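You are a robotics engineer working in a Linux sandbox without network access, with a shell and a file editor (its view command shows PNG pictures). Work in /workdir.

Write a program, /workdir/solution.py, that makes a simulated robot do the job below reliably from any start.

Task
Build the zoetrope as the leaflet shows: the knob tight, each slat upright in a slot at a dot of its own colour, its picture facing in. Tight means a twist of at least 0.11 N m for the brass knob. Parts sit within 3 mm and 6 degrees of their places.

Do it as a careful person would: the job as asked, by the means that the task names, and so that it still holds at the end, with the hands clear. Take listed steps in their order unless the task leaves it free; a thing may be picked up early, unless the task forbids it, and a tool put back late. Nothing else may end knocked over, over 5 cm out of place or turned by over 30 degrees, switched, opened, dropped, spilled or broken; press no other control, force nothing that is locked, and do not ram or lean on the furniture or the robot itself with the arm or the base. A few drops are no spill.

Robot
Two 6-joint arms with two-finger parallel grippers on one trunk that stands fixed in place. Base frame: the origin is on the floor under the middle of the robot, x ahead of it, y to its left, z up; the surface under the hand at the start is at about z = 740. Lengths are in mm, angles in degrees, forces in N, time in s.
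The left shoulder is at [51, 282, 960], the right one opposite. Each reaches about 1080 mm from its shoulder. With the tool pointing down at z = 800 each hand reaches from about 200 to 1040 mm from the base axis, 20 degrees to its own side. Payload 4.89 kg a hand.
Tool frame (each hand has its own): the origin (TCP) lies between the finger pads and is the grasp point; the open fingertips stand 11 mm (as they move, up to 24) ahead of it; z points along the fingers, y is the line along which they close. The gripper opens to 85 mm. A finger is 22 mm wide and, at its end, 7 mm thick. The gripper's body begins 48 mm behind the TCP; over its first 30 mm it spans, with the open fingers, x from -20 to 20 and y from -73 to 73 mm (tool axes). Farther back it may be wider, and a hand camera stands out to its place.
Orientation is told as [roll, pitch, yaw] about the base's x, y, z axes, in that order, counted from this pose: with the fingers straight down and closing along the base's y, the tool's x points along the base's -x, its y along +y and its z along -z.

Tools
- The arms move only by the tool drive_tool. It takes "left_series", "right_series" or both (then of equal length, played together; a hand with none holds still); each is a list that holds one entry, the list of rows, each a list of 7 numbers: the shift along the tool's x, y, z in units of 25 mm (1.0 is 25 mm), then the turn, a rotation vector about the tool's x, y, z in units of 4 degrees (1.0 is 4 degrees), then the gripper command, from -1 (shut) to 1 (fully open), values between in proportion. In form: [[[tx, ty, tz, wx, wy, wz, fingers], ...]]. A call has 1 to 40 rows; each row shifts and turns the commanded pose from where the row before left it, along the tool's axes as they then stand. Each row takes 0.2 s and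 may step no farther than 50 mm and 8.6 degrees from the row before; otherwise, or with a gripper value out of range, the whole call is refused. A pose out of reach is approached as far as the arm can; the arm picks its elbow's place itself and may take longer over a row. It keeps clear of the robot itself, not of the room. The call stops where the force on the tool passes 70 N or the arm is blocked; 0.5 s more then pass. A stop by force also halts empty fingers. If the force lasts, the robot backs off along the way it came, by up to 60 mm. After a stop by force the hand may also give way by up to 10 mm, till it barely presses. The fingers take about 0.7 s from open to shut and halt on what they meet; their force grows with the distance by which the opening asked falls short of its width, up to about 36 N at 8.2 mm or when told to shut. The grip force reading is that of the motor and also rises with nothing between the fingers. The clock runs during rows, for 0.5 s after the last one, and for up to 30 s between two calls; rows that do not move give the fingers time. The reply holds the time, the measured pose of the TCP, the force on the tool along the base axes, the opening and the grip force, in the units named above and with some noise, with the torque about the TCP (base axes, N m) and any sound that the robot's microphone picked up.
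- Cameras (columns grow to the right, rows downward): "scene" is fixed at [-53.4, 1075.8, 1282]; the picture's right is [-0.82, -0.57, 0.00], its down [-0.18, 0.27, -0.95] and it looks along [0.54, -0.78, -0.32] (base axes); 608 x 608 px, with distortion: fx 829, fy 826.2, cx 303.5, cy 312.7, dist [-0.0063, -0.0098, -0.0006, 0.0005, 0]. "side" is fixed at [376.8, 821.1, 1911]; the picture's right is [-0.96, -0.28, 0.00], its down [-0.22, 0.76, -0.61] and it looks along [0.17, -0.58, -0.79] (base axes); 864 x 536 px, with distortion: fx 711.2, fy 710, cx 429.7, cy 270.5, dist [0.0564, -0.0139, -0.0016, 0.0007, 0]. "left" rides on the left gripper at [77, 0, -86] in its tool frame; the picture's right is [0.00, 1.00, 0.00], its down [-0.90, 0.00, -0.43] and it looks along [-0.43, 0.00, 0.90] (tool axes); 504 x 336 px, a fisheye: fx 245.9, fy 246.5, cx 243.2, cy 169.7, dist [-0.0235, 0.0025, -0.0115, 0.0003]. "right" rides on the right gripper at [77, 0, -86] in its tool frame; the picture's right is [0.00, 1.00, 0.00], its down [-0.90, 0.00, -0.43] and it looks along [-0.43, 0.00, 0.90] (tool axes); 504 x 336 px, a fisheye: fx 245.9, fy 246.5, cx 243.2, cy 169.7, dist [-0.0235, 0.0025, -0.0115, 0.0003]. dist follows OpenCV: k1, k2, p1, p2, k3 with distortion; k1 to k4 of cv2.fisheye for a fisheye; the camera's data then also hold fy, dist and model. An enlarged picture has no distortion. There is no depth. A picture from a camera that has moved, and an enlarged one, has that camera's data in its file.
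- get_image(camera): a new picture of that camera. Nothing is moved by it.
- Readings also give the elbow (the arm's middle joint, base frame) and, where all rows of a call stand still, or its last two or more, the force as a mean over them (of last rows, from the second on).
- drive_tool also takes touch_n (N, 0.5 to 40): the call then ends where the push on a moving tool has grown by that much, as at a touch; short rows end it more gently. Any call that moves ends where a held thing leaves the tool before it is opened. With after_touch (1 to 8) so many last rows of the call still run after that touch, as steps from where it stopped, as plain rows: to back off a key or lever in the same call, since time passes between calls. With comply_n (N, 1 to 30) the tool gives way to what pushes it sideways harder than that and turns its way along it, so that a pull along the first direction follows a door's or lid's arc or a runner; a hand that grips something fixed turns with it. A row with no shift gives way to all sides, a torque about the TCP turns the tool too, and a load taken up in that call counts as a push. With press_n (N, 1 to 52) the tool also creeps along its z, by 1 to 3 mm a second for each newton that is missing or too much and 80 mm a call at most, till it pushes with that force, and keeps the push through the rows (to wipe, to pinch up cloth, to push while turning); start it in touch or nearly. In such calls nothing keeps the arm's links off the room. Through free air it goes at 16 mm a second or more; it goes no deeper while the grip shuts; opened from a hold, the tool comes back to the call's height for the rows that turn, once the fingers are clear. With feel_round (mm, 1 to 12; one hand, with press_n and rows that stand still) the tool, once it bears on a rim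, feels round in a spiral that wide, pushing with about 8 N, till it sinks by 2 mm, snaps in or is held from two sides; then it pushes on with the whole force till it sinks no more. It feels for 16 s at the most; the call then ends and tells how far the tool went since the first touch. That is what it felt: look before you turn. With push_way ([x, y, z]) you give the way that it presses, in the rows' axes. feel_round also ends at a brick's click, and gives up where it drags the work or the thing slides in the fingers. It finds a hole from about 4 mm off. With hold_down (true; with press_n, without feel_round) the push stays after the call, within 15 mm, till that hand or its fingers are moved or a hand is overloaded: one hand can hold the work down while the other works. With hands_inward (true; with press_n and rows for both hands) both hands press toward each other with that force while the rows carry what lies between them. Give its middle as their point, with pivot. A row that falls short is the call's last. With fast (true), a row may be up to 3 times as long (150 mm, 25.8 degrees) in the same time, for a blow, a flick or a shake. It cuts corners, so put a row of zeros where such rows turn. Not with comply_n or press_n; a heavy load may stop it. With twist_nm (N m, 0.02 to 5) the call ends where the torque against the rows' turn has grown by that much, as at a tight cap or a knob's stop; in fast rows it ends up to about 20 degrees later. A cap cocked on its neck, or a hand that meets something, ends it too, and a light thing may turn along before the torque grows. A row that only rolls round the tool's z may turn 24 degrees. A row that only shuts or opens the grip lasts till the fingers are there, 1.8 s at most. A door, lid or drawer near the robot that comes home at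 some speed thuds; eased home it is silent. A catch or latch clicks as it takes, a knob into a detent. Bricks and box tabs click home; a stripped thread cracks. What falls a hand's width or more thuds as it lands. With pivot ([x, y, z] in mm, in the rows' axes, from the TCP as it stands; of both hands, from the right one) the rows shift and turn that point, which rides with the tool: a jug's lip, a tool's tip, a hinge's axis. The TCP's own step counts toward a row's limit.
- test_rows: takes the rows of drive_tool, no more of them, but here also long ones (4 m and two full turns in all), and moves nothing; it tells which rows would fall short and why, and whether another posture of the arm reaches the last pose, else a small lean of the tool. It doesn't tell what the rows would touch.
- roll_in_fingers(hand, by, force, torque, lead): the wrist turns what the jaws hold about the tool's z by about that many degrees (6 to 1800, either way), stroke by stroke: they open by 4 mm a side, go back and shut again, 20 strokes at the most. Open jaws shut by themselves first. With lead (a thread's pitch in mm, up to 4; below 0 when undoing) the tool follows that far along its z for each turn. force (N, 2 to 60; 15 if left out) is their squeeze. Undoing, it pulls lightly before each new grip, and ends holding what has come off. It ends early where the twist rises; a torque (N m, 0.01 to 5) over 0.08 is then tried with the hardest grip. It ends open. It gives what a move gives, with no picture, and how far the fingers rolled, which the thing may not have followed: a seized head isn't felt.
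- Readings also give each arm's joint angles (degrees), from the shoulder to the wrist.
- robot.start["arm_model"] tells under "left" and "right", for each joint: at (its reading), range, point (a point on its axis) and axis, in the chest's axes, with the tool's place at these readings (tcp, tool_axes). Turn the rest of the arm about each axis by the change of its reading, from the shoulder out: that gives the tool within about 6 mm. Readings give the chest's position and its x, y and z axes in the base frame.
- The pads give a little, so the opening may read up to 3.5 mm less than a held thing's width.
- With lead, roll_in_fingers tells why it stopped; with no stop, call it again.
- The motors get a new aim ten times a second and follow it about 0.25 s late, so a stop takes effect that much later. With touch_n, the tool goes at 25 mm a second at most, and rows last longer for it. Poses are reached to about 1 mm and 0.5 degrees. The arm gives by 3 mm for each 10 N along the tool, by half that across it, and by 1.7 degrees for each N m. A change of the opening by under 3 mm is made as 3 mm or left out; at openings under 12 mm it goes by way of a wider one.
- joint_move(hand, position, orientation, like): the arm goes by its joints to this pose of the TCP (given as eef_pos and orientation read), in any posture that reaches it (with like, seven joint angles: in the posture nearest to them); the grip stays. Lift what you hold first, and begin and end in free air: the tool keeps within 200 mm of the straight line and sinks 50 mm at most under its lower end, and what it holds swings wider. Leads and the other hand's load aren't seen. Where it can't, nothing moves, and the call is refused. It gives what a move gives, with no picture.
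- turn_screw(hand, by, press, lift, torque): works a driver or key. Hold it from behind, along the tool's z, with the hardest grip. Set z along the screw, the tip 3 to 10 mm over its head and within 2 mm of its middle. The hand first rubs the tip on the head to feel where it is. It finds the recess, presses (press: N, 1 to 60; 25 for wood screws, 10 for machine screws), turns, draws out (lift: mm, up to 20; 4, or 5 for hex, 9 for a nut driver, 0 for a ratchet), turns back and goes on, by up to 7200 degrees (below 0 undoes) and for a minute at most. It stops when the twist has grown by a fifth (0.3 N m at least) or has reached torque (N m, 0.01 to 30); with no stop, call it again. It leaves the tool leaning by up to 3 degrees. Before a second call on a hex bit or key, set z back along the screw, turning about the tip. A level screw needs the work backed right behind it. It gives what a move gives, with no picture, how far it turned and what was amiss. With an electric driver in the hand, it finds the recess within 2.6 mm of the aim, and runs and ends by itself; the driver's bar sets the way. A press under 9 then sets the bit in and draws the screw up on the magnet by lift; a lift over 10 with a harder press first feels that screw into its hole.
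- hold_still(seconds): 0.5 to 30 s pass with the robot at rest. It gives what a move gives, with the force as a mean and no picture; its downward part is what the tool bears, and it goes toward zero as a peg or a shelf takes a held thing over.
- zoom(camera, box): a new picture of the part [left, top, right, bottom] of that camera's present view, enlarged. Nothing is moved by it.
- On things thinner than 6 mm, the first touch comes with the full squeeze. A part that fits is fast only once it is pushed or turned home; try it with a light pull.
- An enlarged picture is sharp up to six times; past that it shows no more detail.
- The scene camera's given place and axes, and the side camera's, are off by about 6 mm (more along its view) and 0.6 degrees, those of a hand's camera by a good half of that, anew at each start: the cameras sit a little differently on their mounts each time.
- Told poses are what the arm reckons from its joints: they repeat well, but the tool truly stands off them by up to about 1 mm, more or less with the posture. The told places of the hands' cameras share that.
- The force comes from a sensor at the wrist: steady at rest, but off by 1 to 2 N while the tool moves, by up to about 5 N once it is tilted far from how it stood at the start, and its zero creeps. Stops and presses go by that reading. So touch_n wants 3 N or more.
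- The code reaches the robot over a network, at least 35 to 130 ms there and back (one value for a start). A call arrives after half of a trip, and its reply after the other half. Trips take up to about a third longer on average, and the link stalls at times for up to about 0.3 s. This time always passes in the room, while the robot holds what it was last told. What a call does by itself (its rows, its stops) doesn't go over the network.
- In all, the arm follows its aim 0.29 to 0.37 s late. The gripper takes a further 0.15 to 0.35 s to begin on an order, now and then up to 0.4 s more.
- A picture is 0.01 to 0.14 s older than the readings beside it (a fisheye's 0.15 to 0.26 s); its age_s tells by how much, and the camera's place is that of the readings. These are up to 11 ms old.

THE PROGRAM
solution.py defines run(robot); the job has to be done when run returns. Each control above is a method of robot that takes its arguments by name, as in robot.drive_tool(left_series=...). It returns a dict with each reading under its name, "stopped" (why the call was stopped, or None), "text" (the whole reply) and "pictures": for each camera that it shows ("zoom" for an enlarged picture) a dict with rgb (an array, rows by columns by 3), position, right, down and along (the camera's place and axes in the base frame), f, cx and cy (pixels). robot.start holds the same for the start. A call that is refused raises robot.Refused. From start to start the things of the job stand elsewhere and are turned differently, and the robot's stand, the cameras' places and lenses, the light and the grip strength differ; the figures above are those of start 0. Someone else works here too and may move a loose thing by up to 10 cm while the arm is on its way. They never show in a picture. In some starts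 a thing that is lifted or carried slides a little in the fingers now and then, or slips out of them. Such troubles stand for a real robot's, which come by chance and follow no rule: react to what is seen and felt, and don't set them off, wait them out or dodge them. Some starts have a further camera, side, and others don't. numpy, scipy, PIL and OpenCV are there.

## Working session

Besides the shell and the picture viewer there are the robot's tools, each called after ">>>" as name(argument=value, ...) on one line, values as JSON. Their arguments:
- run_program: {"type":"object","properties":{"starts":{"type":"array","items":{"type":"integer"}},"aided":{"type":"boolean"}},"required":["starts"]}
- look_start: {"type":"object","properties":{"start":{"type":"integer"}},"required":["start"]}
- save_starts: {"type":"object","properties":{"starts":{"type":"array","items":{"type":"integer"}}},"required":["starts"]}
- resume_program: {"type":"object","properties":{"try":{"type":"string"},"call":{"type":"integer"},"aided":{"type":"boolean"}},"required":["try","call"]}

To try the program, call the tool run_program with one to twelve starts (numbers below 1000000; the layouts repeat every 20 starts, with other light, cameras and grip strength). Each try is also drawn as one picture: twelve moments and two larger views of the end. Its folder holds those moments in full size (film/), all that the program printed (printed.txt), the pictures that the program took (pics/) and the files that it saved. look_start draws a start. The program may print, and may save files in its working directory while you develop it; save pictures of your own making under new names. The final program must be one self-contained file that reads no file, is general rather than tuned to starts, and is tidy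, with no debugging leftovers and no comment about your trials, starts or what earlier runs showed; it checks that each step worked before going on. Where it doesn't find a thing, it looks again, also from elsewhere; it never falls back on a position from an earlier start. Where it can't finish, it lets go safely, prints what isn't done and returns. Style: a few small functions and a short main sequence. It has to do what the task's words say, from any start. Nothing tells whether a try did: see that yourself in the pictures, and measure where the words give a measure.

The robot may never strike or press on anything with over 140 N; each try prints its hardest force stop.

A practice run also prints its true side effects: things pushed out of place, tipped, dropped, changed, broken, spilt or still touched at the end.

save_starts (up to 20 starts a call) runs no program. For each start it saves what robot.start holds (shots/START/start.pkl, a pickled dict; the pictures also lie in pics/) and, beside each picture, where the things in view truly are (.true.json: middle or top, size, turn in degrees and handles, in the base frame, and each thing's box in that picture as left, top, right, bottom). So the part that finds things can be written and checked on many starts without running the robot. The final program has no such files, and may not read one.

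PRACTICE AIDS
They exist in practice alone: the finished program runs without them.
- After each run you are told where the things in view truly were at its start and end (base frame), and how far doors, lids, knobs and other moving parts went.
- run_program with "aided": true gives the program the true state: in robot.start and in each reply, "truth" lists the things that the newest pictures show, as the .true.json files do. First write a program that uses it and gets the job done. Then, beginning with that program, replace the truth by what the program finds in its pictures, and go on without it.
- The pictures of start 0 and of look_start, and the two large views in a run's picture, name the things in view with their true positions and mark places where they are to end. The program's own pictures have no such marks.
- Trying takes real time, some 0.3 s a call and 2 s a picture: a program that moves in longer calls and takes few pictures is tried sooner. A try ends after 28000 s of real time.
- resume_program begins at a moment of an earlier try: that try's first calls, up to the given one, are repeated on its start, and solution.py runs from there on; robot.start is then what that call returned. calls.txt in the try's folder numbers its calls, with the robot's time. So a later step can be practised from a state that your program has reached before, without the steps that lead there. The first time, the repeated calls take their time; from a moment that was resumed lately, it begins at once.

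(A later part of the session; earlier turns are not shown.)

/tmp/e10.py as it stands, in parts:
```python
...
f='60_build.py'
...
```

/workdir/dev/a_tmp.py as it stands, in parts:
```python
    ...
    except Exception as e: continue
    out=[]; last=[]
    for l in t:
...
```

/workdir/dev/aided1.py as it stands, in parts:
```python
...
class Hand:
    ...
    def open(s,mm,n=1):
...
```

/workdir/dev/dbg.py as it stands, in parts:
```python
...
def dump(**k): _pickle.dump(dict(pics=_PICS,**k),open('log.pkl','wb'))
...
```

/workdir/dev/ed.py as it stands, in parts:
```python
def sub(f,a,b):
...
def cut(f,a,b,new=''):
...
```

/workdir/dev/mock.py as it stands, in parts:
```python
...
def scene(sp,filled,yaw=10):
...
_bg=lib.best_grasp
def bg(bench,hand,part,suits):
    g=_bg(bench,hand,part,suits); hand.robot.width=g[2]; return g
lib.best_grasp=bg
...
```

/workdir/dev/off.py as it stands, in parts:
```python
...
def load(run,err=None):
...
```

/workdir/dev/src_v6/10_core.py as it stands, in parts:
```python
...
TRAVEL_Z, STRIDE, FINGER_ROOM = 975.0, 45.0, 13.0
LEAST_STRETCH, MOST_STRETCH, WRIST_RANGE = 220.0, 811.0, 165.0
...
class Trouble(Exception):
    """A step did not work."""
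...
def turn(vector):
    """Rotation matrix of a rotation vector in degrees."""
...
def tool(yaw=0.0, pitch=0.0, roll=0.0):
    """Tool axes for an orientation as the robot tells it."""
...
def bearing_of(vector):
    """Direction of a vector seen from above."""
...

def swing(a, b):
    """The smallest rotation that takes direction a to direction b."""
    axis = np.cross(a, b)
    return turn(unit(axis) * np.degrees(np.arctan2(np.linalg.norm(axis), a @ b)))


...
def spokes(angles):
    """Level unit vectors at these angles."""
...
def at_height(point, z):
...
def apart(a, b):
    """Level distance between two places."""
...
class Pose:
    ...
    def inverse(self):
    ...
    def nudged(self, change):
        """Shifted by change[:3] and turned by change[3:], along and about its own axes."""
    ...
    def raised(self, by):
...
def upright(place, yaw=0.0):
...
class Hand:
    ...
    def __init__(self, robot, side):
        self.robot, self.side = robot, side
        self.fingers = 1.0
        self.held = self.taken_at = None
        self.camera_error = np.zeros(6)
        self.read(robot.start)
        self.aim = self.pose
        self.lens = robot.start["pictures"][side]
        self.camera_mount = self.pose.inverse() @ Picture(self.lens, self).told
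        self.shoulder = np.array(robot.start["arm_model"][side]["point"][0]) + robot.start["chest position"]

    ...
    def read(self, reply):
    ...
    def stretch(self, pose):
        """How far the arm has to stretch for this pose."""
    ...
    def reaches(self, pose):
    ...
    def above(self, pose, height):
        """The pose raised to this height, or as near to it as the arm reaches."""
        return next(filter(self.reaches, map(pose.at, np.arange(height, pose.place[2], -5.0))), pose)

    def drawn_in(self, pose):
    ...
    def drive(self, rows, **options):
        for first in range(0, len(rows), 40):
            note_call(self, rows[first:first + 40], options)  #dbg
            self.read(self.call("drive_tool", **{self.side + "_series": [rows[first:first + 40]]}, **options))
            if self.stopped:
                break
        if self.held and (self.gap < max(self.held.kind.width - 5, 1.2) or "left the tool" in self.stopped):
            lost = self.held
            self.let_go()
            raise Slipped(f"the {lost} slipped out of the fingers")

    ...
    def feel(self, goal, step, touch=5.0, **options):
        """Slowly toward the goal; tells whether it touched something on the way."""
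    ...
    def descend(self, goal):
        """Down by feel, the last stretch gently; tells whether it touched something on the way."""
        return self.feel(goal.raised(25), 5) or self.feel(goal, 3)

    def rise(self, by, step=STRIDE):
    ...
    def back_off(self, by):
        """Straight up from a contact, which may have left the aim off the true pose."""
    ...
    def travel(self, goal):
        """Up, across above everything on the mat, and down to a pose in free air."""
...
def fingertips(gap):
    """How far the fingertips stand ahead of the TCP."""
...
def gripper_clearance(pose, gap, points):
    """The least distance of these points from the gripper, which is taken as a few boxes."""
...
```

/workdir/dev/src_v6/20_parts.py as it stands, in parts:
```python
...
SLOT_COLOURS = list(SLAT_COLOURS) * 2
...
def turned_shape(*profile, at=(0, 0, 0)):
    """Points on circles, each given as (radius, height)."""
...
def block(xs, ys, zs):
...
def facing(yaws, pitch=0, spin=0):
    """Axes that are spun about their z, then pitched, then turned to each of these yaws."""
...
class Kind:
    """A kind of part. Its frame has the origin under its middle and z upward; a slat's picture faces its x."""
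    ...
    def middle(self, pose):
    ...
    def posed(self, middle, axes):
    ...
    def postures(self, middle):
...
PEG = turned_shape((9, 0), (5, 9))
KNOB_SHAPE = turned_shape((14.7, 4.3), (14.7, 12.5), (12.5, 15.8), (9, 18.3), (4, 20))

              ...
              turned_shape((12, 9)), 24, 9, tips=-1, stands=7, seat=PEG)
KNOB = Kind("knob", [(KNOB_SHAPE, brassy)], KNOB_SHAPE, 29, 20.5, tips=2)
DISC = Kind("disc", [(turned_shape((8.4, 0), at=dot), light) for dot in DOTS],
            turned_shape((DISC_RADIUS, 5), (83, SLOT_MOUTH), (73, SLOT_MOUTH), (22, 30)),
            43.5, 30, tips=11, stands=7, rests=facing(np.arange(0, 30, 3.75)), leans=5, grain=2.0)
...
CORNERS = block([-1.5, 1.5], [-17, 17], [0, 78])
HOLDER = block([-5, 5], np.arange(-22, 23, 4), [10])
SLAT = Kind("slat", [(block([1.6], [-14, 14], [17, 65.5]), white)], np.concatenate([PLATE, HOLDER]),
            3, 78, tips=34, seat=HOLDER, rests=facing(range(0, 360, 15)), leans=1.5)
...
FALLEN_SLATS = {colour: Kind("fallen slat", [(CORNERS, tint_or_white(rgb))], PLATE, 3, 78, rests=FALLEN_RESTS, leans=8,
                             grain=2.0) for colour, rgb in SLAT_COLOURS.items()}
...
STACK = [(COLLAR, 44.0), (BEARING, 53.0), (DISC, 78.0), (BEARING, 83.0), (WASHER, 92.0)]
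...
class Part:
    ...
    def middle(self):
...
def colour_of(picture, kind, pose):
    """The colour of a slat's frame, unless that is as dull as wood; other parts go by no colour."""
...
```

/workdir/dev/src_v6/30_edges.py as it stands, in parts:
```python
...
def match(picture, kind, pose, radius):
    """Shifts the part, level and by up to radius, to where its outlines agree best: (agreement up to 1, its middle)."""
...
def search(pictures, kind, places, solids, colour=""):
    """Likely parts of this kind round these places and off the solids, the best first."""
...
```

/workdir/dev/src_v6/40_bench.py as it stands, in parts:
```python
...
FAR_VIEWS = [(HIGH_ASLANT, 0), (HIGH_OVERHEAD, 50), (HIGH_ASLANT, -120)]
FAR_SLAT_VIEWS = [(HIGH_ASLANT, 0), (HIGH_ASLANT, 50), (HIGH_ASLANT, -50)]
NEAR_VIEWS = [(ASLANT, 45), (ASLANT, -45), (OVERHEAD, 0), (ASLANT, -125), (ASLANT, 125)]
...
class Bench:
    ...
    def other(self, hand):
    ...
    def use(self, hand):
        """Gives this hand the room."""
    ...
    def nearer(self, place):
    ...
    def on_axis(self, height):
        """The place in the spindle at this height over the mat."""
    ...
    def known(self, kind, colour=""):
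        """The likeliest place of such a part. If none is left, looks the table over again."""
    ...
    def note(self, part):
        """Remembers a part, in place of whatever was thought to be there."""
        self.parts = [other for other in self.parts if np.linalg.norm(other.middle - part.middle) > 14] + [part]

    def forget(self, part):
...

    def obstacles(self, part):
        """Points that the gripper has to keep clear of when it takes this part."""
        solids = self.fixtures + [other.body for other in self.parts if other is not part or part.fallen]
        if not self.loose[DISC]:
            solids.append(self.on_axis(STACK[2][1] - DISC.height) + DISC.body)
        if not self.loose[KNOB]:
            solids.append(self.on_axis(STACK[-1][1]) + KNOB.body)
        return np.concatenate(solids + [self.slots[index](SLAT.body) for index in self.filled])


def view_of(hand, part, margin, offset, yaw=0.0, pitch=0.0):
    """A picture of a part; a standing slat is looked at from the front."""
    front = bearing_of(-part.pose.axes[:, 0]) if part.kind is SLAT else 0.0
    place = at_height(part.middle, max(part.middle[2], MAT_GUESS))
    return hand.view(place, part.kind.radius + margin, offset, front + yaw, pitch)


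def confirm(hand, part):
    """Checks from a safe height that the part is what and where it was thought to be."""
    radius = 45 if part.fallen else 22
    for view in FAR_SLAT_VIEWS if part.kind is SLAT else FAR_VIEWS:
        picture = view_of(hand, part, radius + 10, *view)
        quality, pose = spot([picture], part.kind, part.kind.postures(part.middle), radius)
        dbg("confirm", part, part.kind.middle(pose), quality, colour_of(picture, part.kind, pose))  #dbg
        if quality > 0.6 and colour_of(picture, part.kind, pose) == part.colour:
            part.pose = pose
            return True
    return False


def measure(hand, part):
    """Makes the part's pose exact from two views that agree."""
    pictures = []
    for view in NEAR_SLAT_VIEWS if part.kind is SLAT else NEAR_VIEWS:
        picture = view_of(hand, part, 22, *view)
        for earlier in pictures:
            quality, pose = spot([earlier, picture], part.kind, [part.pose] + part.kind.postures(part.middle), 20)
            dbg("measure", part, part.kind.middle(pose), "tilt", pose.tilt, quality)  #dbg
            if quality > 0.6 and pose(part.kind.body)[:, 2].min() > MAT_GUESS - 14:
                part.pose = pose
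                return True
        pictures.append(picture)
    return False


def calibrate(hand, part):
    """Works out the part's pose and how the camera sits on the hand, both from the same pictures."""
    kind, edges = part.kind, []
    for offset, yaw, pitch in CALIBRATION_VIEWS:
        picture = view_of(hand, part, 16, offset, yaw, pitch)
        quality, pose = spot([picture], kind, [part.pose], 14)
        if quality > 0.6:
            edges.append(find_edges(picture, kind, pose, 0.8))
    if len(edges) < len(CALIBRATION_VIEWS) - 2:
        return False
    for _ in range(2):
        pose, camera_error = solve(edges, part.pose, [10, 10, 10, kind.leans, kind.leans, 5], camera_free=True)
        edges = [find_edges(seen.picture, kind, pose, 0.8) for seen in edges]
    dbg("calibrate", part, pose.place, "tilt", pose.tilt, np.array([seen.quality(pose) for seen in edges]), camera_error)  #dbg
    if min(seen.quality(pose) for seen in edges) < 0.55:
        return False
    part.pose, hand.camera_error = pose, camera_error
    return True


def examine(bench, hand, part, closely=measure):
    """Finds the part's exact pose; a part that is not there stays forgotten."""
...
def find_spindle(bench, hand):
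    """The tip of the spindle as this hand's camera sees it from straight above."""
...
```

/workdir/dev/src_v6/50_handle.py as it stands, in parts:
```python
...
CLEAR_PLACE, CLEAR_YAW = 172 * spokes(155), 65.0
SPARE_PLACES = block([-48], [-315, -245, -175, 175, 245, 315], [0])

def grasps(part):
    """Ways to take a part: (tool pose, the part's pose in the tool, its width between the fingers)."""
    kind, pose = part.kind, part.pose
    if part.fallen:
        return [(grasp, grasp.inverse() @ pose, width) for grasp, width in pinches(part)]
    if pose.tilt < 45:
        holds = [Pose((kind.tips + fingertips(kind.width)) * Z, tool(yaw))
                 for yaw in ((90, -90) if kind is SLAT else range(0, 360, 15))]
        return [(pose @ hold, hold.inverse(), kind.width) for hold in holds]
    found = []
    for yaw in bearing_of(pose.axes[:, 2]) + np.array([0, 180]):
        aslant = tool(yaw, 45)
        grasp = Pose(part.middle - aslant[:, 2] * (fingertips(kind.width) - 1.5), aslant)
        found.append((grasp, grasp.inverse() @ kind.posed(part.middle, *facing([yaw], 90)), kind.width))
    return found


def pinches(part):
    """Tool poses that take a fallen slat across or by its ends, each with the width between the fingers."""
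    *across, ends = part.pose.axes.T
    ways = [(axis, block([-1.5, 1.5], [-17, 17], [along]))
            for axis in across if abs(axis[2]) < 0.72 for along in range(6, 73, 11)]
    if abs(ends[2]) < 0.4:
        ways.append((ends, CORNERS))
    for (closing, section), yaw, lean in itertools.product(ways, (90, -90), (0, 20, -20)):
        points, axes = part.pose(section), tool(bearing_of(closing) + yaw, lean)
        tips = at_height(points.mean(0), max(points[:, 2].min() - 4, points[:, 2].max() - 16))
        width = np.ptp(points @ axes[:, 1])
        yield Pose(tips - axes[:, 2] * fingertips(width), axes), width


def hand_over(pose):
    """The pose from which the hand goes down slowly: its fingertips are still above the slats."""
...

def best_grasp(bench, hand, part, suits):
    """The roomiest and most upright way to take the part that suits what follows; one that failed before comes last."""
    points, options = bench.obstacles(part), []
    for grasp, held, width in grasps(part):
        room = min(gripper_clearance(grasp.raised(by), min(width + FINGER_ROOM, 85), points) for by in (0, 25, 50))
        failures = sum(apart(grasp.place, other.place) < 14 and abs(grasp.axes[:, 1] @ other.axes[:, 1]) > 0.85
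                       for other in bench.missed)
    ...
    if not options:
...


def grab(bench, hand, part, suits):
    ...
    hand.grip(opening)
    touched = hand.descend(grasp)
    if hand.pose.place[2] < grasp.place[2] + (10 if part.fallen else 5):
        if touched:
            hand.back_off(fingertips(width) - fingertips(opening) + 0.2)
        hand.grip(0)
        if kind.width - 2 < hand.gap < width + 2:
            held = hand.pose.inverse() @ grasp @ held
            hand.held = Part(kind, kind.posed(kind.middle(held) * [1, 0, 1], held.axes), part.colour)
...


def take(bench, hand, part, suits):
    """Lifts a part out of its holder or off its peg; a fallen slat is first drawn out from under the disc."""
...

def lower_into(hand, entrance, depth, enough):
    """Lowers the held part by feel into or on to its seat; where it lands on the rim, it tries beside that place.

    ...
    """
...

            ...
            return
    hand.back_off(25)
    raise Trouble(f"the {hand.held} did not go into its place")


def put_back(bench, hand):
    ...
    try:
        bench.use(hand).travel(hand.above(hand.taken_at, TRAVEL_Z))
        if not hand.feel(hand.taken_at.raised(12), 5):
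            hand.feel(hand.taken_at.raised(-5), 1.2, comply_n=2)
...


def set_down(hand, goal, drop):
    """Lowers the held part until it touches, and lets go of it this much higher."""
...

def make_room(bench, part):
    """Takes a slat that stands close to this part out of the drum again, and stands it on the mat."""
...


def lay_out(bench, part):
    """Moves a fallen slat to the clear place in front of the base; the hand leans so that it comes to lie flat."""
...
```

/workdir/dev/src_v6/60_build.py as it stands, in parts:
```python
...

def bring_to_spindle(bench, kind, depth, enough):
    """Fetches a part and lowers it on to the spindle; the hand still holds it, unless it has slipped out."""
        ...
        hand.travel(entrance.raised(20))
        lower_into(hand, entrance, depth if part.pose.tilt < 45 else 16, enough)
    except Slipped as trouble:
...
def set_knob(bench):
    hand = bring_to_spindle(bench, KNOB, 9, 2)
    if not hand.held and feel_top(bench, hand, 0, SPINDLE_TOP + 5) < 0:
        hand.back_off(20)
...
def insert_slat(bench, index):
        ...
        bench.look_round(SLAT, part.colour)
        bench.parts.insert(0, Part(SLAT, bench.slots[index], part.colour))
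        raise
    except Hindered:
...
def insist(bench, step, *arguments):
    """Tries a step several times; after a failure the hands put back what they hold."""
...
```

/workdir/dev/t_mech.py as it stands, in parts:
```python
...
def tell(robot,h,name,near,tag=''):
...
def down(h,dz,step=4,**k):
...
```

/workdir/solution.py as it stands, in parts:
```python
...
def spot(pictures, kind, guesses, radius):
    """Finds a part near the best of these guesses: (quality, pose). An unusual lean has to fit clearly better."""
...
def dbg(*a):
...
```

```bash
cd /workdir/dev; sed -i 's/    out=\[\]; last=\[\]/    out=[]; last=[]; rel=0/' a_tmp.py; python a_tmp.py
```

```text
020_start41 0
020_start42 [-35. 246.] 0.42/0.41 0.00/0.30
020_start43 [-42. 217.] 0.38/0.32 0.03/0.28
020_start45 [-39. 173.] 0.59/0.59 0.26/0.30
020_start46 [-45. 182.] 0.62/0.54 0.32/0.49
020_start47 [-26. 262.] 0.39/0.41 0.01/0.31
020_start48 [-51. 271.] 0.19/0.25 0.00/0.00
020_start50 [-66. 270.] 0.56/0.46 0.00/0.24
020_start51 [-50. 260.] 0.42/0.54 0.07/0.29
020_start53 [-32. 186.] 0.47/0.39 0.12/0.29
020_start55 0
020_start59 [-31. 223.] 0.41/0.41 0.00/0.31
023_start61 [-12. 269.] 0.16/0.27 0.00/0.26
023_start63 [-42. 217.] 0.29/0.52 0.22/0.27
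023_start64 [-51. 177.] 0.09/0.14 0.15/0.15 1.00/0.92 1.00/0.97 1.00/0.91 1.00/0.93 1.00/0.90 1.00/1.00
023_start65 [-39. 173.] 0.12/0.11 0.28/0.23
023_start66 [-45. 182.] 0.21/0.21 0.17/0.18
023_start68 [-51. 271.] 0.18/0.28 0.16/0.23 0.36/0.42 0.21/0.25
023_start69 [-59. 182.] 0.17/0.20 0.23/0.27
023_start70 [-67. 270.] 0.22/0.20 0.19/0.28
023_start72 [-12. 233.] 0.17/0.11 0.07/0.23
023_start73 [-32. 186.] 0.18/0.35 0.26/0.27
023_start74 [-20. 223.] 0.13/0.11 0.27/0.28
023_start77 [-28. 189.] 0.24/0.26 0.19/0.23
```

```bash
cd /workdir/dev; cat ed.py; cat > a_tmp.py <<'E'
from ed import *
sub('10_core.py','''        """The pose raised to this height, or as near to it as the arm reaches."""
        return next(filter(self.reaches, map(pose.at, np.arange(height, pose.place[2], -5.0))), pose)
''','''        """The pose raised to this height, or as near to it as the arm stretches."""
        poses = map(pose.at, np.arange(height, pose.place[2], -5.0))
        return next((one for one in poses if self.stretch(one) < MOST_STRETCH), pose)
''')
sub('20_parts.py','''KNOB_SHAPE = turned_shape((14.7, 4.3),''','''KNOB_SHAPE = turned_shape((8.5, 0), (14.7, 4.3),''')
sub('20_parts.py','''KNOB_SHAPE, 29, 20.5, tips=2)
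''','''KNOB_SHAPE, 29, 20.5, tips=2,
            rests=facing([0]) + facing(range(0, 360, 20), 90))
KNOB_BORE = Kind("bore", [(turned_shape((4.3, 0)), dark)], turned_shape((4.3, 0)), 8.6, 0, grain=0.4)
''')
sub('40_bench.py','''        """Remembers a part, in place of whatever was thought to be there."""
        self.parts = [other for other in self.parts if np.linalg.norm(other.middle - part.middle) > 14] + [part]
''','''        """Remembers a part in place of whatever was thought to be there; a fallen slat can pass for a standing one."""
        def another(other):
            return np.linalg.norm(other.middle - part.middle) > (70 if part.fallen and other.colour == part.colour else 14)

        self.parts = [*filter(another, self.parts), part]
''')
cut('40_bench.py','    def obstacles(self, part):','def view_of(','''    def obstacles(self, part, slots):
        """Points that the gripper has to keep clear of when it takes this part, with slats in these slots."""
        solids = self.fixtures + [other.body for other in self.parts if other is not part or part.fallen]
        if not self.loose[DISC]:
            solids.append(self.on_axis(STACK[2][1] - DISC.height) + DISC.body)
        if not self.loose[KNOB]:
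            solids.append(self.on_axis(STACK[-1][1]) + KNOB.body)
        return np.concatenate(solids + [self.slots[index](SLAT.body) for index in slots])


''')
cut('40_bench.py','    radius = 45 if part.fallen else 22','def measure(','''    radius, guesses, best = 45 if part.fallen else 22, part.kind.postures(part.middle), 0.0
    for view in FAR_SLAT_VIEWS if part.kind is SLAT else FAR_VIEWS:
        picture = view_of(hand, part, radius + 10, *view)
        quality, pose = spot([picture], part.kind, guesses, radius)
        dbg("confirm", part, part.kind.middle(pose), quality, colour_of(picture, part.kind, pose))  #dbg
        if quality > max(best, 0.6) and colour_of(picture, part.kind, pose) == part.colour:
            part.pose, best = pose, quality
        if best > 0.85:
            break
    return best > 0


''')
sub('40_bench.py','''def calibrate(hand, part):''','''def shows_bore(hand, knob):
    """Whether the knob lies on its dome, which its outline does not tell."""
    picture = view_of(hand, knob, 22, *NEAR_VIEWS[1])
    dbg("bore", spot([picture], KNOB_BORE, [upright(knob.middle + 9.5 * Z)], 3)[0])  #dbg
    return spot([picture], KNOB_BORE, [upright(knob.middle + 9.5 * Z)], 3)[0] > 0.7


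def calibrate(hand, part):''')
sub('50_handle.py','''SPARE_PLACES =''','''TIPPING_PITCH = 50.0
SPARE_PLACES =''')
cut('50_handle.py','''    found = []
    for yaw in bearing_of(pose''','def pinches(','''    found = []
    for yaw in range(0, 360, 15) if pose.tilt > 135 else bearing_of(pose.axes[:, 2]) + np.array([0, 180]):
        aslant = tool(yaw, TIPPING_PITCH)
        grasp = Pose(part.middle - aslant[:, 2] * (fingertips(kind.width) - 3.5), aslant)
        either_end_up = kind.posed(part.middle, *facing([yaw], 90))
        found.append((grasp, grasp.inverse() @ (pose if kind is KNOB else either_end_up), kind.width))
    return found


''')
sub('50_handle.py','''        ways.append((ends, CORNERS))
''','''        ways += [(ends, block([-1.5, 1.5], [aside - 4, aside + 4], [0, 78])) for aside in range(-12, 13, 4)]
''')
cut('50_handle.py','def best_grasp(','        failures =','''def room_for(grasp, width, points):
    """How near the open gripper comes to these points on its way down."""
    return min(gripper_clearance(grasp.raised(by), min(width + FINGER_ROOM, 85), points) for by in (0, 25, 50))


def best_grasp(bench, hand, part, suits, slots):
    """The roomiest and most upright way to take the part that suits what follows; one that failed before comes last."""
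    points, options = bench.obstacles(part, slots), []
    for grasp, held, width in grasps(part):
        room = room_for(grasp, width, points)
''')
sub('50_handle.py','best_grasp(bench, hand, part, suits)\n','best_grasp(bench, hand, part, suits, bench.filled)\n')
sub('50_handle.py','''    touched = hand.descend(grasp)
''','''    hand.descend(grasp)
''')
sub('50_handle.py','''        if touched:
            hand.back_off(fingertips(width) - fingertips(opening) + 0.2)
''','')
sub('10_core.py','''        """Down by feel, the last stretch gently; tells whether it touched something on the way."""
        return self.feel(goal.raised(25), 5) or self.feel(goal, 3)
''','''        """Down by feel, the last stretch gently."""
        if not self.feel(goal.raised(25), 5):
            self.feel(goal, 3)
''')
sub('50_handle.py','''    try:
        bench.use(hand).travel(''','''    try:
        hand.back_off(25)
        bench.use(hand).travel(''')
cut('50_handle.py','def make_room(','def lay_out(','''def stand_aside(bench, index):
    """Takes a slat out of the drum again and stands it on the mat."""
    slat = Part(SLAT, bench.slots[index], SLOT_COLOURS[index])
    hand = bench.use(bench.nearer(slat.middle))
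    free = [place for place in bench.on_axis(0) + SPARE_PLACES
            if all(apart(place, other.middle) > 55 for other in bench.parts)]
    if not free:
        raise Trouble(f"there is no room on the mat for the {slat}")
    stand = upright(min(free, key=lambda place: apart(place, hand.shoulder)))
    bench.filled.remove(index)
    try:
        take(bench, hand, slat, lambda held: hand.reaches(hand_over(stand @ held.inverse())))
    except Trouble:
        bench.filled.add(index)
        raise
    set_down(hand, (stand @ hand.held.pose.inverse()).raised(-8), 1)
    bench.note(Part(SLAT, stand, slat.colour))


def make_room(bench, part):
    """Clears the drum of the slats that are in the way of the best grasp on this part."""
    grasp, _, width = best_grasp(bench, bench.nearer(part.middle), part, lambda held: True, slots=())
    for index in sorted(bench.filled):
        if room_for(grasp, width, bench.slots[index](SLAT.body)) < 1:
            stand_aside(bench, index)


def stand_knob_up(bench):
    """Tips a knob that has landed on its dome or its rim upright, a quarter turn at a time, at the clear place."""
    place, axes = bench.on_axis(8) + CLEAR_PLACE, tool(CLEAR_YAW, TIPPING_PITCH - 90)
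    for _ in range(4):
        knob = bench.known(KNOB)
        hand = bench.use(bench.nearer(knob.middle))
        examine(bench, hand, knob)
        if knob.pose.tilt < 45:
            if not shows_bore(hand, knob):
                return
            knob.pose = KNOB.posed(knob.middle, *facing([0], 180))
        take(bench, hand, knob, lambda held: apart(knob.middle, place) > 30 or (axes @ held.axes)[2, 2] > -0.5)
        set_down(hand, Pose(place - axes @ hand.held.middle, axes), 0)
        bench.note(Part(KNOB, KNOB.posed(place + 4 * Z, np.eye(3))))
    raise Trouble("the knob does not stand upright")


''')
sub('60_build.py','''    hand = bring_to_spindle(bench, KNOB, 9, 2)
''','''    stand_knob_up(bench)
    hand = bring_to_spindle(bench, KNOB, 9, 2)
''')
sub('60_build.py','''        bench.parts.insert(0, Part(SLAT, bench.slots[index], part.colour))
''','''        in_slot = Part(SLAT, bench.slots[index], part.colour)
        if confirm(bench.use(bench.nearer(in_slot.middle)), in_slot):
            bench.parts.insert(0, in_slot)
''')
E
python a_tmp.py && cd .. && python dev/build.py && python -c "import ast;ast.parse(open('solution.py').read())"; diff -r dev/src dev/src_v6 | wc -l
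```

```text
def sub(f,a,b):
    p='/workdir/dev/src/'+f; s=open(p).read(); assert s.count(a)==1,(f,s.count(a),a); open(p,'w').write(s.replace(a,b))
def cut(f,a,b,new=''):
    p='/workdir/dev/src/'+f; s=open(p).read(); i=s.index(a); j=s.index(b,i) if b else len(s); open(p,'w').write(s[:i]+new+s[j:])
169
```

```bash
cd /workdir/dev; sed -i 's/^def bg(bench,hand,part,suits):/def bg(bench,hand,part,suits,slots):/; s/g=_bg(bench,hand,part,suits);/g=_bg(bench,hand,part,suits,slots);/' mock.py; cat > a_tmp.py <<'E'
import pickle,re,numpy as np
out={}
for s,i in ((61,223),(65,174),(69,143),(70,247),(68,263)):
    L=pickle.load(open(f'/workdir/runs/023_start{s}/log.pkl','rb')); f=max(L['pics'][i]['fits'],key=lambda f:f[3]); del L
    t=open(f'/workdir/runs/023_start{s}/debug.txt').read().split('\n')
    d=[l for l in t if re.match(r'[\d.]+ disc ',l)][-1]; p=[float(x) for x in re.search(r'\[([-\d. ]+)\]',d).group(1).split()]; yaw=float(d.split(']')[1].split()[0])
    out[s]=(p[:2],yaw,f[1],f[2])
pickle.dump(out,open('/workdir/dev/cases.pkl','wb')); print(out[68])
E
python a_tmp.py; cat > mock2.py <<'E'
from mock import *
import warnings; warnings.simplefilter('ignore')
log=[]; lib.dbg=lambda *a: log.append(' '.join(map(str,a))[:60]) if a[0] in('TROUBLE','take') else None
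lib.confirm=lambda *a:False
for s,(sp,yaw,place,axes) in pickle.load(open('cases.pkl','rb')).items():
    R,b=scene(sp,range(11),yaw); K=FALLEN_SLATS['purple']; b.parts=[Part(K,Pose(place,axes),'purple')]; del log[:]
    try: insist(b,insert_slat,11); res='ok'
    except Trouble as t: res='FAIL '+str(t)
    print(s,res,'filled',len(b.filled),'stretch %.0f-%.0f wrist %.0f'%tuple(R.worst),[l.split('merit')[-1][:10] if 'merit' in l else 'T' for l in log])
E
python mock2.py
```

```text
([641.75, -10.85], 15.74, array([587.32256077,  11.38851785, 804.04975728]), array([[-0.0049058 , -0.49542752,  0.86863543],
       [ 0.01144582,  0.86856116,  0.49544981],
       [-0.99992246,  0.01237282,  0.00140958]]))
61 ok filled 12 stretch 305-725 wrist 139 [' -0.6 of 6', ' 1.4 of 2', ' 7.5 of 2']
65 ok filled 12 stretch 394-811 wrist 96 [' -5.3 of 1', ' 1.4 of 2', ' 7.5 of 2']
69 ok filled 10 stretch 267-635 wrist 101 [' -6.3 of 2', ' 6.3 of 2', ' 6.8 of 2', 'T', ' -6.3 of 2', ' 1.3 of 2', ' 7.5 of 2']
70 ok filled 9 stretch 381-810 wrist 95 [' -1.4 of 7', ' 6.0 of 2', ' 6.2 of 2', ' 6.9 of 2', 'T', ' -1.4 of 7', ' 1.4 of 2', ' 7.4 of 2']
68 ok filled 8 stretch 264-701 wrist 95 [' -5.2 of 2', ' 7.0 of 2', ' 7.3 of 1', ' 6.1 of 2', ' 6.0 of 2', 'T', ' -5.2 of 2', ' 1.4 of 2', ' 7.6 of 2']
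```

```bash
cd /workdir/dev; cat > mock3.py <<'E'
from mock import *
import warnings; warnings.simplefilter('ignore')
lib.dbg=lambda *a:None
rng=np.random.default_rng(0); K=FALLEN_SLATS['purple']
def kit(b,n):
    P=[(x,y) for x in (25,115) for y in (155,221,287,353)]+[(-115,y) for y in (-152,-218,-284,-350)]
    idx=rng.permutation(12)
    for k,i in enumerate(idx):
        pose=upright(b.on_axis(0)+[*P[i],0],180)
        if k<n: b.parts.append(Part(SLAT,pose,'red'))
        else: b.fixtures.append(pose(HOLDER))
    for y in (210,272,332): b.fixtures.append(b.on_axis(0)+[-115,y,0]+PEG)
def feasible(b,part,slots):
    try: lib._bg=None; _bg(b,b.nearer(part.middle),part,lambda h:True,slots); return True
    except Hindered: return False
from mock import _bg
res={}
for name in ('drum','near','holders','edge'):
    bad=[];n=0;nb=0
    while n<60:
        sp=(rng.uniform(590,790),rng.uniform(-110,40)); f=rng.integers(0,12); R,b=scene(sp,range(f),rng.uniform(0,360)); kit(b,11-f)
        a=rng.uniform(0,360)
        if name=='drum': mid=rng.uniform(39,46)*spokes(a)+[0,0,54]; axes=facing([a+90+rng.uniform(-10,10)],90)[0]
        elif name=='near': mid=rng.uniform(95,150)*spokes(a)+[0,0,1.5]; axes=facing([rng.uniform(0,180)],90)[0]
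        elif name=='edge': mid=rng.uniform(95,200)*spokes(a)+[0,0,17]; axes=facing([rng.uniform(0,180)],90,90)[0]
        else: mid=np.array([rng.uniform(-40,170),rng.uniform(120,380),1.5]); axes=facing([rng.uniform(0,180)],90)[0]
        part=Part(K,K.posed(b.on_axis(0)+mid,axes),'purple')
        O=np.concatenate([o.body for o in b.parts]+b.fixtures)
        if name!='drum':
            loc=part.pose.inverse()(O*[1,1,0]+[0,0,part.middle[2]])
            if name=='edge': hit=(abs(loc[:,0])<4)&(abs(loc[:,2]-39)<41)
            else: hit=(abs(loc[:,1])<18)&(abs(loc[:,2]-39)<40)
            if hit.any(): continue
        elif max(apart(c,b.spindle) for c in part.pose(CORNERS))>75 or min(apart(c,b.spindle) for c in part.body)<21.5: continue
        n+=1; b.parts.append(part)
        if not feasible(b,part,b.filled):
            nb+=1
            if not feasible(b,part,()): bad.append((np.round(sp[0]),np.round(mid[:2]),round(bearing_of(axes[:,2])),11-f))
    print(name,'blocked',nb,'hopeless',len(bad),'of',n); [print('   ',*x) for x in bad[:12]]
E
python mock3.py
```

```text
drum blocked 48 hopeless 12 of 60
    620.0 [-41. -10.] -67 11
    592.0 [-38.  18.] -106 11
    604.0 [ 34. -20.] 51 9
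    732.0 [-40.  16.] -119 10
    665.0 [-15. -39.] -14 7
    670.0 [ 41. -10.] 85 0
    596.0 [23. 32.] 148 6
    762.0 [42. -5.] 91 9
    675.0 [ 6. 39.] 165 1
    767.0 [-23. -35.] -25 5
    773.0 [-31.  25.] -136 11
    694.0 [ 12. -40.] 7 11
near blocked 2 hopeless 0 of 60
holders blocked 1 hopeless 1 of 60
    739.0 [ 57. 155.] 75 11
edge blocked 4 hopeless 1 of 60
    782.0 [149.  47.] 45 9
```

```bash
cd /workdir/dev; python - <<'E'
from ed import *
sub('50_handle.py','(90, -90), (0, 20, -20))','(90, -90), range(-20, 21, 10))')
E
cd ..; python dev/build.py; cd dev; sed -i "s/for name in ('drum','near','holders','edge')/for name in sys.argv[1:]/" mock3.py; time python mock3.py drum
cat > mock4.py <<'E'
from mock import *
import warnings; warnings.simplefilter('ignore')
rng=np.random.default_rng(1)
log=[]; lib.dbg=lambda *a: log.append(a) if a[0] in('TROUBLE','take') else None
true=[None]
def ex(bench,hand,part):
    bench.forget(part); part.pose=true[0] if true[0].tilt<135 else KNOB.posed(KNOB.middle(true[0]),np.eye(3)); bench.note(part)
lib.examine=ex
lib.shows_bore=lambda hand,knob:true[0].tilt>135
_sd=lib.set_down
def sd(hand,goal,drop):
    true[0]=goal@hand.held.pose; t=true[0].tilt; true[0]=true[0].raised((14.75 if 45<t<135 else 10.25)+749-KNOB.middle(true[0])[2]); _sd(hand,goal,drop); log.append(('tilt %.0f'%t,))
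lib.set_down=sd
bad=0
for n in range(60):
    sp=(rng.choice([590,640,740,790]),rng.choice([-110,-60,40])); R,b=scene(sp,[]); b.loose[KNOB]=1
    for x,y in [(x,y) for x in (25,115) for y in (155,221,287,353)]+[(-115,y) for y in (-152,-218,-284,-350)]: b.parts.append(Part(SLAT,upright(b.on_axis(0)+[x,y,0],180),'red'))
    for y in (210,272,332): b.fixtures.append(b.on_axis(0)+[-115,y,0]+PEG)
    while True:
        mid=np.array([rng.uniform(-130,60),rng.uniform(-20,320),0]); r=np.hypot(*mid[:2])
        if (38<r<57 or r>100) and min(apart(b.on_axis(0)+mid,p) for p in np.concatenate([o.body for o in b.parts]+b.fixtures[1:]))>16: break
    side=n%2; mid[2]=(53 if r<60 else 0)+(14.75 if side else 10.25)
    true[0]=KNOB.posed(b.on_axis(0)+mid,facing([rng.uniform(0,360)],90 if side else 180)[0]); b.parts.append(Part(KNOB,true[0])); del log[:]; yaw=bearing_of(true[0].axes[:,2])
    try: stand_knob_up(b); res='ok'
    except Trouble as t: res='FAIL '+str(t)
    if res!='ok' or R.worst[1]>812 or R.worst[0]<200 or n<4: print(sp,mid.round(),'side %.0f'%yaw if side else 'inv',res,'stretch %.0f-%.0f wrist %.0f'%tuple(R.worst),[l[0] for l in log if 'tilt' in l[0]])
E
python mock4.py
```

```text
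drum blocked 48 hopeless 9 of 60
    620.0 [-41. -10.] -67 11
    592.0 [-38.  18.] -106 11
    732.0 [-40.  16.] -119 10
    665.0 [-15. -39.] -14 7
    670.0 [ 41. -10.] 85 0
    762.0 [42. -5.] 91 9
    767.0 [-23. -35.] -25 5
    773.0 [-31.  25.] -136 11
    694.0 [ 12. -40.] 7 11
(np.int64(640), np.int64(-60)) [-50. 261.  10.] inv ok stretch 429-636 wrist 97 ['tilt 90', 'tilt 0']
(np.int64(740), np.int64(-60)) [-125.  236.   15.] side -166 ok stretch 372-649 wrist 155 ['tilt 0']
(np.int64(790), np.int64(-110)) [-44.  26.  63.] inv FAIL the right hand has no way to take the knob stretch 429-565 wrist 39 []
(np.int64(790), np.int64(-110)) [-80. 235.  15.] side 101 ok stretch 393-717 wrist 113 ['tilt 0']
(np.int64(640), np.int64(-60)) [ 56. 307.  10.] inv FAIL the left hand has no way to take the knob stretch 429-537 wrist 39 []
(np.int64(640), np.int64(-60)) [ 54. 155.  15.] side 42 FAIL the left hand has no way to take the knob stretch 429-537 wrist 39 []
(np.int64(640), np.int64(-60)) [44. -7. 63.] inv FAIL the right hand has no way to take the knob stretch 429-565 wrist 39 []
(np.int64(790), np.int64(-60)) [-81. 266.  15.] side -177 FAIL the left hand has no way to take the knob stretch 429-537 wrist 39 []
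(np.int64(740), np.int64(-60)) [20. 45. 63.] inv FAIL the right hand has no way to take the knob stretch 429-565 wrist 39 []
(np.int64(640), np.int64(-110)) [ -9. 254.  15.] side -13 FAIL the left hand has no way to take the knob stretch 429-537 wrist 39 []
(np.int64(740), np.int64(-110)) [-50.  16.  63.] inv FAIL the right hand has no way to take the knob stretch 429-565 wrist 39 []
(np.int64(790), np.int64(40)) [-84.  67.  15.] side 26 FAIL the left hand has no way to take the knob stretch 429-537 wrist 39 []
(np.int64(740), np.int64(-110)) [31. 22. 68.] side -96 FAIL the right hand has no way to take the knob stretch 429-565 wrist 39 []
(np.int64(740), np.int64(-110)) [ 30. 113.  10.] inv FAIL the left hand has no way to take the knob stretch 429-537 wrist 39 []
(np.int64(590), np.int64(-60)) [  2. 157.  15.] side 111 FAIL the left hand has no way to take the knob stretch 429-537 wrist 39 []
(np.int64(590), np.int64(-60)) [ 58. 238.  10.] inv FAIL the left hand has no way to take the knob stretch 429-537 wrist 39 []
(np.int64(740), np.int64(40)) [ 42. -14.  68.] side 109 FAIL the left hand has no way to take the knob stretch 429-537 wrist 39 []
(np.int64(590), np.int64(40)) [-10. 103.  15.] side -86 FAIL the left hand has no way to take the knob stretch 429-537 wrist 39 []
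(np.int64(740), np.int64(-110)) [ 53. 164.  10.] inv FAIL the left hand has no way to take the knob stretch 429-537 wrist 39 []
(np.int64(790), np.int64(-110)) [-105.   -4.   15.] side 63 FAIL the right hand has no way to take the knob stretch 429-565 wrist 39 []
(np.int64(640), np.int64(-60)) [50. 99. 15.] side -88 FAIL the left hand has no way to take the knob stretch 429-537 wrist 39 []
(np.int64(640), np.int64(-60)) [-35. 124.  15.] side -153 FAIL the left hand has no way to take the knob stretch 429-537 wrist 39 []
(np.int64(740), np.int64(-60)) [-24. 191.  15.] side 90 FAIL the left hand has no way to take the knob stretch 429-537 wrist 39 []
(np.int64(740), np.int64(-60)) [ 50. 201.  10.] inv FAIL the left hand has no way to take the knob stretch 429-537 wrist 39 []
(np.int64(590), np.int64(-60)) [-121.    3.   15.] side 29 FAIL the right hand has no way to take the knob stretch 429-565 wrist 39 []
real	1m0.084s
user	0m58.777s
sys	0m0.210s
```

```bash
cd /workdir/dev; cat > a_tmp.py <<'E'
from ed import *
cut('50_handle.py','''    found = []
    for yaw in range(0, 360, 15) if''','def pinches(','''    yaws = range(0, 360, 15) if pose.tilt > 135 else bearing_of(pose.axes[:, 2]) + np.array([0, 180])
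    holds = [Pose(part.middle, tool(yaw, pitch)).nudged([0, 0, deep - fingertips(kind.width), 0, 0, 0])
             for yaw in yaws for pitch, deep in ((0, 6), (TIPPING_PITCH, 3.5))]
    return [(grasp, grasp.inverse() @ pose, kind.width) for grasp in holds]


''')
cut('50_handle.py','def stand_knob_up(','def lay_out(','''def tip_up(bench, hand, part):
    """Brings a round part that is not upright to the clear place; once it is there, tips it by a quarter turn."""
    def suits(held):
        up = held.axes[:, 2]
        return abs(up[0] * up[2]) > 0.25 and (axes @ up)[2] > -0.5 if there else abs(up[0] * up[2]) < 0.25

    place = bench.on_axis(4) + CLEAR_PLACE
    there = apart(part.middle, place) < 30
    axes = tool(CLEAR_YAW, TIPPING_PITCH - 90 if there else 0)
    take(bench, hand, part, suits)
    set_down(hand, Pose(place - axes @ hand.held.middle, axes), 0)
    bench.note(Part(part.kind, upright(at_height(place, bench.mat))))


''')
cut('60_build.py','def bring_to_spindle(','    try:\n        take(','''def find_upright(bench, kind):
    """Gives a hand and a part of this kind that it has measured; one that has fallen over is stood up first."""
    for _ in range(5):
        part = bench.known(kind)
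        hand = bench.use(bench.nearer(part.middle))
        find_spindle(bench, hand)
        examine(bench, hand, part)
        if kind is KNOB and part.pose.tilt < 45 and shows_bore(hand, part):
            part.pose = KNOB.posed(part.middle, *facing([0], 180))
        if part.pose.tilt < 45:
            return hand, part
        tip_up(bench, hand, part)
    raise Trouble(f"the {kind.name} does not stand upright")


def bring_to_spindle(bench, kind, depth, enough):
    """Fetches a part and lowers it on to the spindle; the hand still holds it, unless it has slipped out."""
    hand, part = find_upright(bench, kind)
''')
sub('60_build.py','depth if part.pose.tilt < 45 else 16, enough','depth, enough')
sub('60_build.py','    stand_knob_up(bench)\n','')
E
python a_tmp.py; cd ..; python dev/build.py; cd dev; sed -i 's/stand_knob_up(b)/find_upright(b,KNOB)/; s/^lib.examine=ex/lib.examine=ex; lib.find_spindle=lambda *a:None/; s/or n<4/or n<6/' mock4.py; python mock4.py
```

```text
(np.int64(640), np.int64(-60)) [-50. 261.  10.] inv ok stretch 429-694 wrist 97 ['tilt 180', 'tilt 90', 'tilt 0']
(np.int64(740), np.int64(-60)) [-125.  236.   15.] side -166 ok stretch 429-749 wrist 92 ['tilt 90', 'tilt 0']
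(np.int64(790), np.int64(-110)) [-44.  26.  63.] inv ok stretch 429-811 wrist 52 ['tilt 180', 'tilt 90', 'tilt 0']
(np.int64(790), np.int64(-110)) [-80. 235.  15.] side 101 ok stretch 426-673 wrist 137 ['tilt 90', 'tilt 0']
(np.int64(640), np.int64(-60)) [ 56. 307.  10.] inv ok stretch 429-694 wrist 97 ['tilt 180', 'tilt 90', 'tilt 0']
(np.int64(640), np.int64(-60)) [ 54. 155.  15.] side 42 FAIL the left hand has no way to take the knob stretch 429-537 wrist 39 []
(np.int64(790), np.int64(40)) [-84.  67.  15.] side 26 FAIL the left hand has no way to take the knob stretch 429-537 wrist 39 []
(np.int64(740), np.int64(-110)) [31. 22. 68.] side -96 FAIL the right hand has no way to take the knob stretch 429-565 wrist 39 []
(np.int64(590), np.int64(-60)) [  2. 157.  15.] side 111 FAIL the left hand has no way to take the knob stretch 429-537 wrist 39 []
(np.int64(790), np.int64(-60)) [-58. 110.  15.] side -179 FAIL the left hand has no way to take the knob stretch 429-537 wrist 39 []
(np.int64(740), np.int64(40)) [ 42. -14.  68.] side 109 FAIL the left hand has no way to take the knob stretch 429-537 wrist 39 []
(np.int64(590), np.int64(-60)) [-22.  34.  68.] side -17 FAIL the right hand has no way to take the knob stretch 429-565 wrist 39 []
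(np.int64(790), np.int64(-110)) [-105.   -4.   15.] side 63 FAIL the right hand has no way to take the knob stretch 429-565 wrist 39 []
(np.int64(790), np.int64(40)) [ -6. 186.  15.] side 12 FAIL the left hand has no way to take the knob stretch 429-537 wrist 39 []
(np.int64(640), np.int64(-60)) [50. 99. 15.] side -88 FAIL the left hand has no way to take the knob stretch 429-537 wrist 39 []
(np.int64(640), np.int64(-60)) [-35. 124.  15.] side -153 FAIL the left hand has no way to take the knob stretch 429-537 wrist 39 []
(np.int64(740), np.int64(-60)) [-24. 191.  15.] side 90 FAIL the left hand has no way to take the knob stretch 429-537 wrist 39 []
(np.int64(590), np.int64(-110)) [-120.   52.   15.] side 50 FAIL the right hand has no way to take the knob stretch 429-565 wrist 39 []
```

```bash
cd /workdir/dev; cat > a_tmp.py <<'E'
from ed import *
cut('50_handle.py','''    holds = [Pose(part.middle, tool(yaw, pitch))''','def pinches(','''    poses = [Pose(part.middle, tool(yaw, pitch)).nudged([0, 0, 6 - abs(pitch) / 20 - fingertips(kind.width), 0, 0, 0])
             for yaw in yaws for pitch in (-25, 0, 25, TIPPING_PITCH)]
    return [(grasp, grasp.inverse() @ pose, kind.width) for grasp in poses]


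''')
cut('50_handle.py','def tip_up(','def lay_out(','''def tip_up(bench, hand, part):
    """Brings a round part that is not upright to the clear place; once it is there, tips it by a quarter turn."""
    def turned(held):
        """The tool's axes when it sets the part down."""
        return tool(CLEAR_YAW, pitch_of(part.pose.axes @ held.axes.T) - 90 * there)

    def suits(held):
        axes = turned(held)
        return -45 < pitch_of(axes) < 30 and (not there or (axes @ held.axes)[2, 2] > -0.5)

    place = bench.on_axis(4) + CLEAR_PLACE
    there = apart(part.middle, place) < 30
    take(bench, hand, part, suits)
    axes = turned(hand.held.pose)
    set_down(hand, Pose(place - axes @ hand.held.middle, axes), 0)
    bench.note(Part(part.kind, upright(at_height(place, bench.mat))))


''')
sub('10_core.py','''def swing(a, b):''','''def pitch_of(axes):
    return np.degrees(np.arcsin(axes[2, 0]))


def swing(a, b):''')
E
python a_tmp.py; cd ..; python dev/build.py; cd dev; python -c "
from lib import *
print(pitch_of(tool(30,50)),pitch_of(tool(130,-25)))"; python mock4.py | cut -c1-150
```

```text
50.0 -25.0
(np.int64(640), np.int64(-60)) [-50. 261.  10.] inv ok stretch 429-694 wrist 97 ['tilt 180', 'tilt 90', 'tilt 0']
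(np.int64(740), np.int64(-60)) [-125.  236.   15.] side -166 ok stretch 429-749 wrist 92 ['tilt 90', 'tilt 0']
(np.int64(790), np.int64(-110)) [-44.  26.  63.] inv ok stretch 429-811 wrist 52 ['tilt 180', 'tilt 90', 'tilt 0']
(np.int64(790), np.int64(-110)) [-80. 235.  15.] side 101 ok stretch 426-673 wrist 137 ['tilt 90', 'tilt 0']
(np.int64(640), np.int64(-60)) [ 56. 307.  10.] inv ok stretch 429-694 wrist 97 ['tilt 180', 'tilt 90', 'tilt 0']
(np.int64(640), np.int64(-60)) [ 54. 155.  15.] side 42 FAIL the left hand has no way to take the knob stretch 429-537 wrist 39 []
(np.int64(790), np.int64(40)) [-84.  67.  15.] side 26 FAIL the left hand has no way to take the knob stretch 429-537 wrist 39 []
(np.int64(740), np.int64(-110)) [31. 22. 68.] side -96 FAIL the right hand has no way to take the knob stretch 429-565 wrist 39 []
(np.int64(590), np.int64(-60)) [  2. 157.  15.] side 111 FAIL the left hand has no way to take the knob stretch 429-537 wrist 39 []
(np.int64(790), np.int64(-60)) [-58. 110.  15.] side -179 FAIL the left hand has no way to take the knob stretch 429-537 wrist 39 []
(np.int64(740), np.int64(40)) [ 42. -14.  68.] side 109 FAIL the left hand has no way to take the knob stretch 429-537 wrist 39 []
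(np.int64(790), np.int64(-110)) [-105.   -4.   15.] side 63 FAIL the right hand has no way to take the knob stretch 429-565 wrist 39 []
(np.int64(640), np.int64(-60)) [50. 99. 15.] side -88 FAIL the left hand has no way to take the knob stretch 429-537 wrist 39 []
(np.int64(640), np.int64(-60)) [-35. 124.  15.] side -153 FAIL the left hand has no way to take the knob stretch 429-537 wrist 39 []
(np.int64(740), np.int64(-60)) [-24. 191.  15.] side 90 FAIL the left hand has no way to take the knob stretch 429-537 wrist 39 []
(np.int64(590), np.int64(-110)) [-120.   52.   15.] side 50 FAIL the right hand has no way to take the knob stretch 429-565 wrist 39 []
```

```bash
cd /workdir/dev; cat > a_tmp.py <<'E'
from ed import *
cut('50_handle.py','''    yaws = range(0, 360, 15) if pose.tilt > 135''','def pinches(','''    found = []
    for yaw, pitch in itertools.product(range(0, 360, 15 if pose.tilt > 135 else 90), (-25, 0, 25, TIPPING_PITCH)):
        width = kind.height if pose.tilt < 135 and yaw % 180 else kind.width
        grasp = Pose(part.middle, tool(bearing_of(pose.axes[:, 2]) + yaw, pitch))
        grasp = grasp.nudged([0, 0, 6 - abs(pitch) / 20 - fingertips(width), 0, 0, 0])
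        found.append((grasp, grasp.inverse() @ pose, width))
    return found


''')
cut('50_handle.py','''        return tool(CLEAR_YAW, pitch_of(''','''    place = bench.on_axis(4)''','''        by_its_ends = abs(held.axes[1, 2]) > 0.7
        return tool(CLEAR_YAW - 90 * by_its_ends, pitch_of(part.pose.axes @ held.axes.T) - 90 * there)

    def suits(held):
        axes = turned(held)
        return -45 < pitch_of(axes) < 30 and (not there or (axes @ held.axes - part.pose.axes)[2, 2] > 0.7)

''')
sub('50_handle.py','''        if kind.width - 2 < hand.gap < width + 2:
''','''        hand.least_gap = max(min(kind.width, width) - 4, 1.2)
        if hand.least_gap < hand.gap < width + 2:
''')
sub('10_core.py','''self.gap < max(self.held.kind.width - 5, 1.2) or''','''self.gap < self.least_gap or''')
sub('10_core.py','''self.held = self.taken_at = None''','''self.held = self.taken_at = self.least_gap = None''')
E
python a_tmp.py; cd ..; python dev/build.py; cd dev;  python mock4.py | cut -c1-150; python mock2.py
```

```text
(np.int64(640), np.int64(-60)) [-50. 261.  10.] inv ok stretch 429-694 wrist 97 ['tilt 180', 'tilt 90', 'tilt 0']
(np.int64(740), np.int64(-60)) [-125.  236.   15.] side -166 ok stretch 429-716 wrist 92 ['tilt 90', 'tilt 0']
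(np.int64(790), np.int64(-110)) [-44.  26.  63.] inv ok stretch 429-811 wrist 52 ['tilt 180', 'tilt 90', 'tilt 0']
(np.int64(790), np.int64(-110)) [-80. 235.  15.] side 101 ok stretch 426-811 wrist 43 ['tilt 90', 'tilt 0']
(np.int64(640), np.int64(-60)) [ 56. 307.  10.] inv ok stretch 429-694 wrist 97 ['tilt 180', 'tilt 90', 'tilt 0']
(np.int64(640), np.int64(-60)) [ 54. 155.  15.] side 42 FAIL the left hand has no way to take the knob stretch 429-537 wrist 39 []
(np.int64(790), np.int64(-110)) [-105.   -4.   15.] side 63 FAIL the right hand has no way to take the knob stretch 429-565 wrist 39 []
(np.int64(640), np.int64(-60)) [50. 99. 15.] side -88 FAIL the left hand has no way to take the knob stretch 429-537 wrist 39 []
61 ok filled 12 stretch 305-725 wrist 93 [' -0.6 of 8', ' 1.4 of 6', ' 7.5 of 2']
65 ok filled 12 stretch 394-811 wrist 96 [' -4.5 of 1', ' 1.4 of 6', ' 7.5 of 2']
69 ok filled 10 stretch 267-635 wrist 125 [' -6.3 of 2', ' 6.3 of 2', ' 6.8 of 2', 'T', ' -6.3 of 2', ' 1.3 of 6', ' 7.5 of 2']
70 ok filled 9 stretch 381-810 wrist 95 [' -1.4 of 9', ' 6.0 of 2', ' 6.2 of 2', ' 6.9 of 2', 'T', ' -1.4 of 9', ' 1.5 of 6', ' 7.4 of 2']
68 ok filled 8 stretch 264-701 wrist 95 [' -5.2 of 4', ' 7.0 of 2', ' 7.3 of 1', ' 6.1 of 2', ' 6.0 of 2', 'T', ' -5.2 of 4', ' 1.4 of 6', ' 7.6 of 2']
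```

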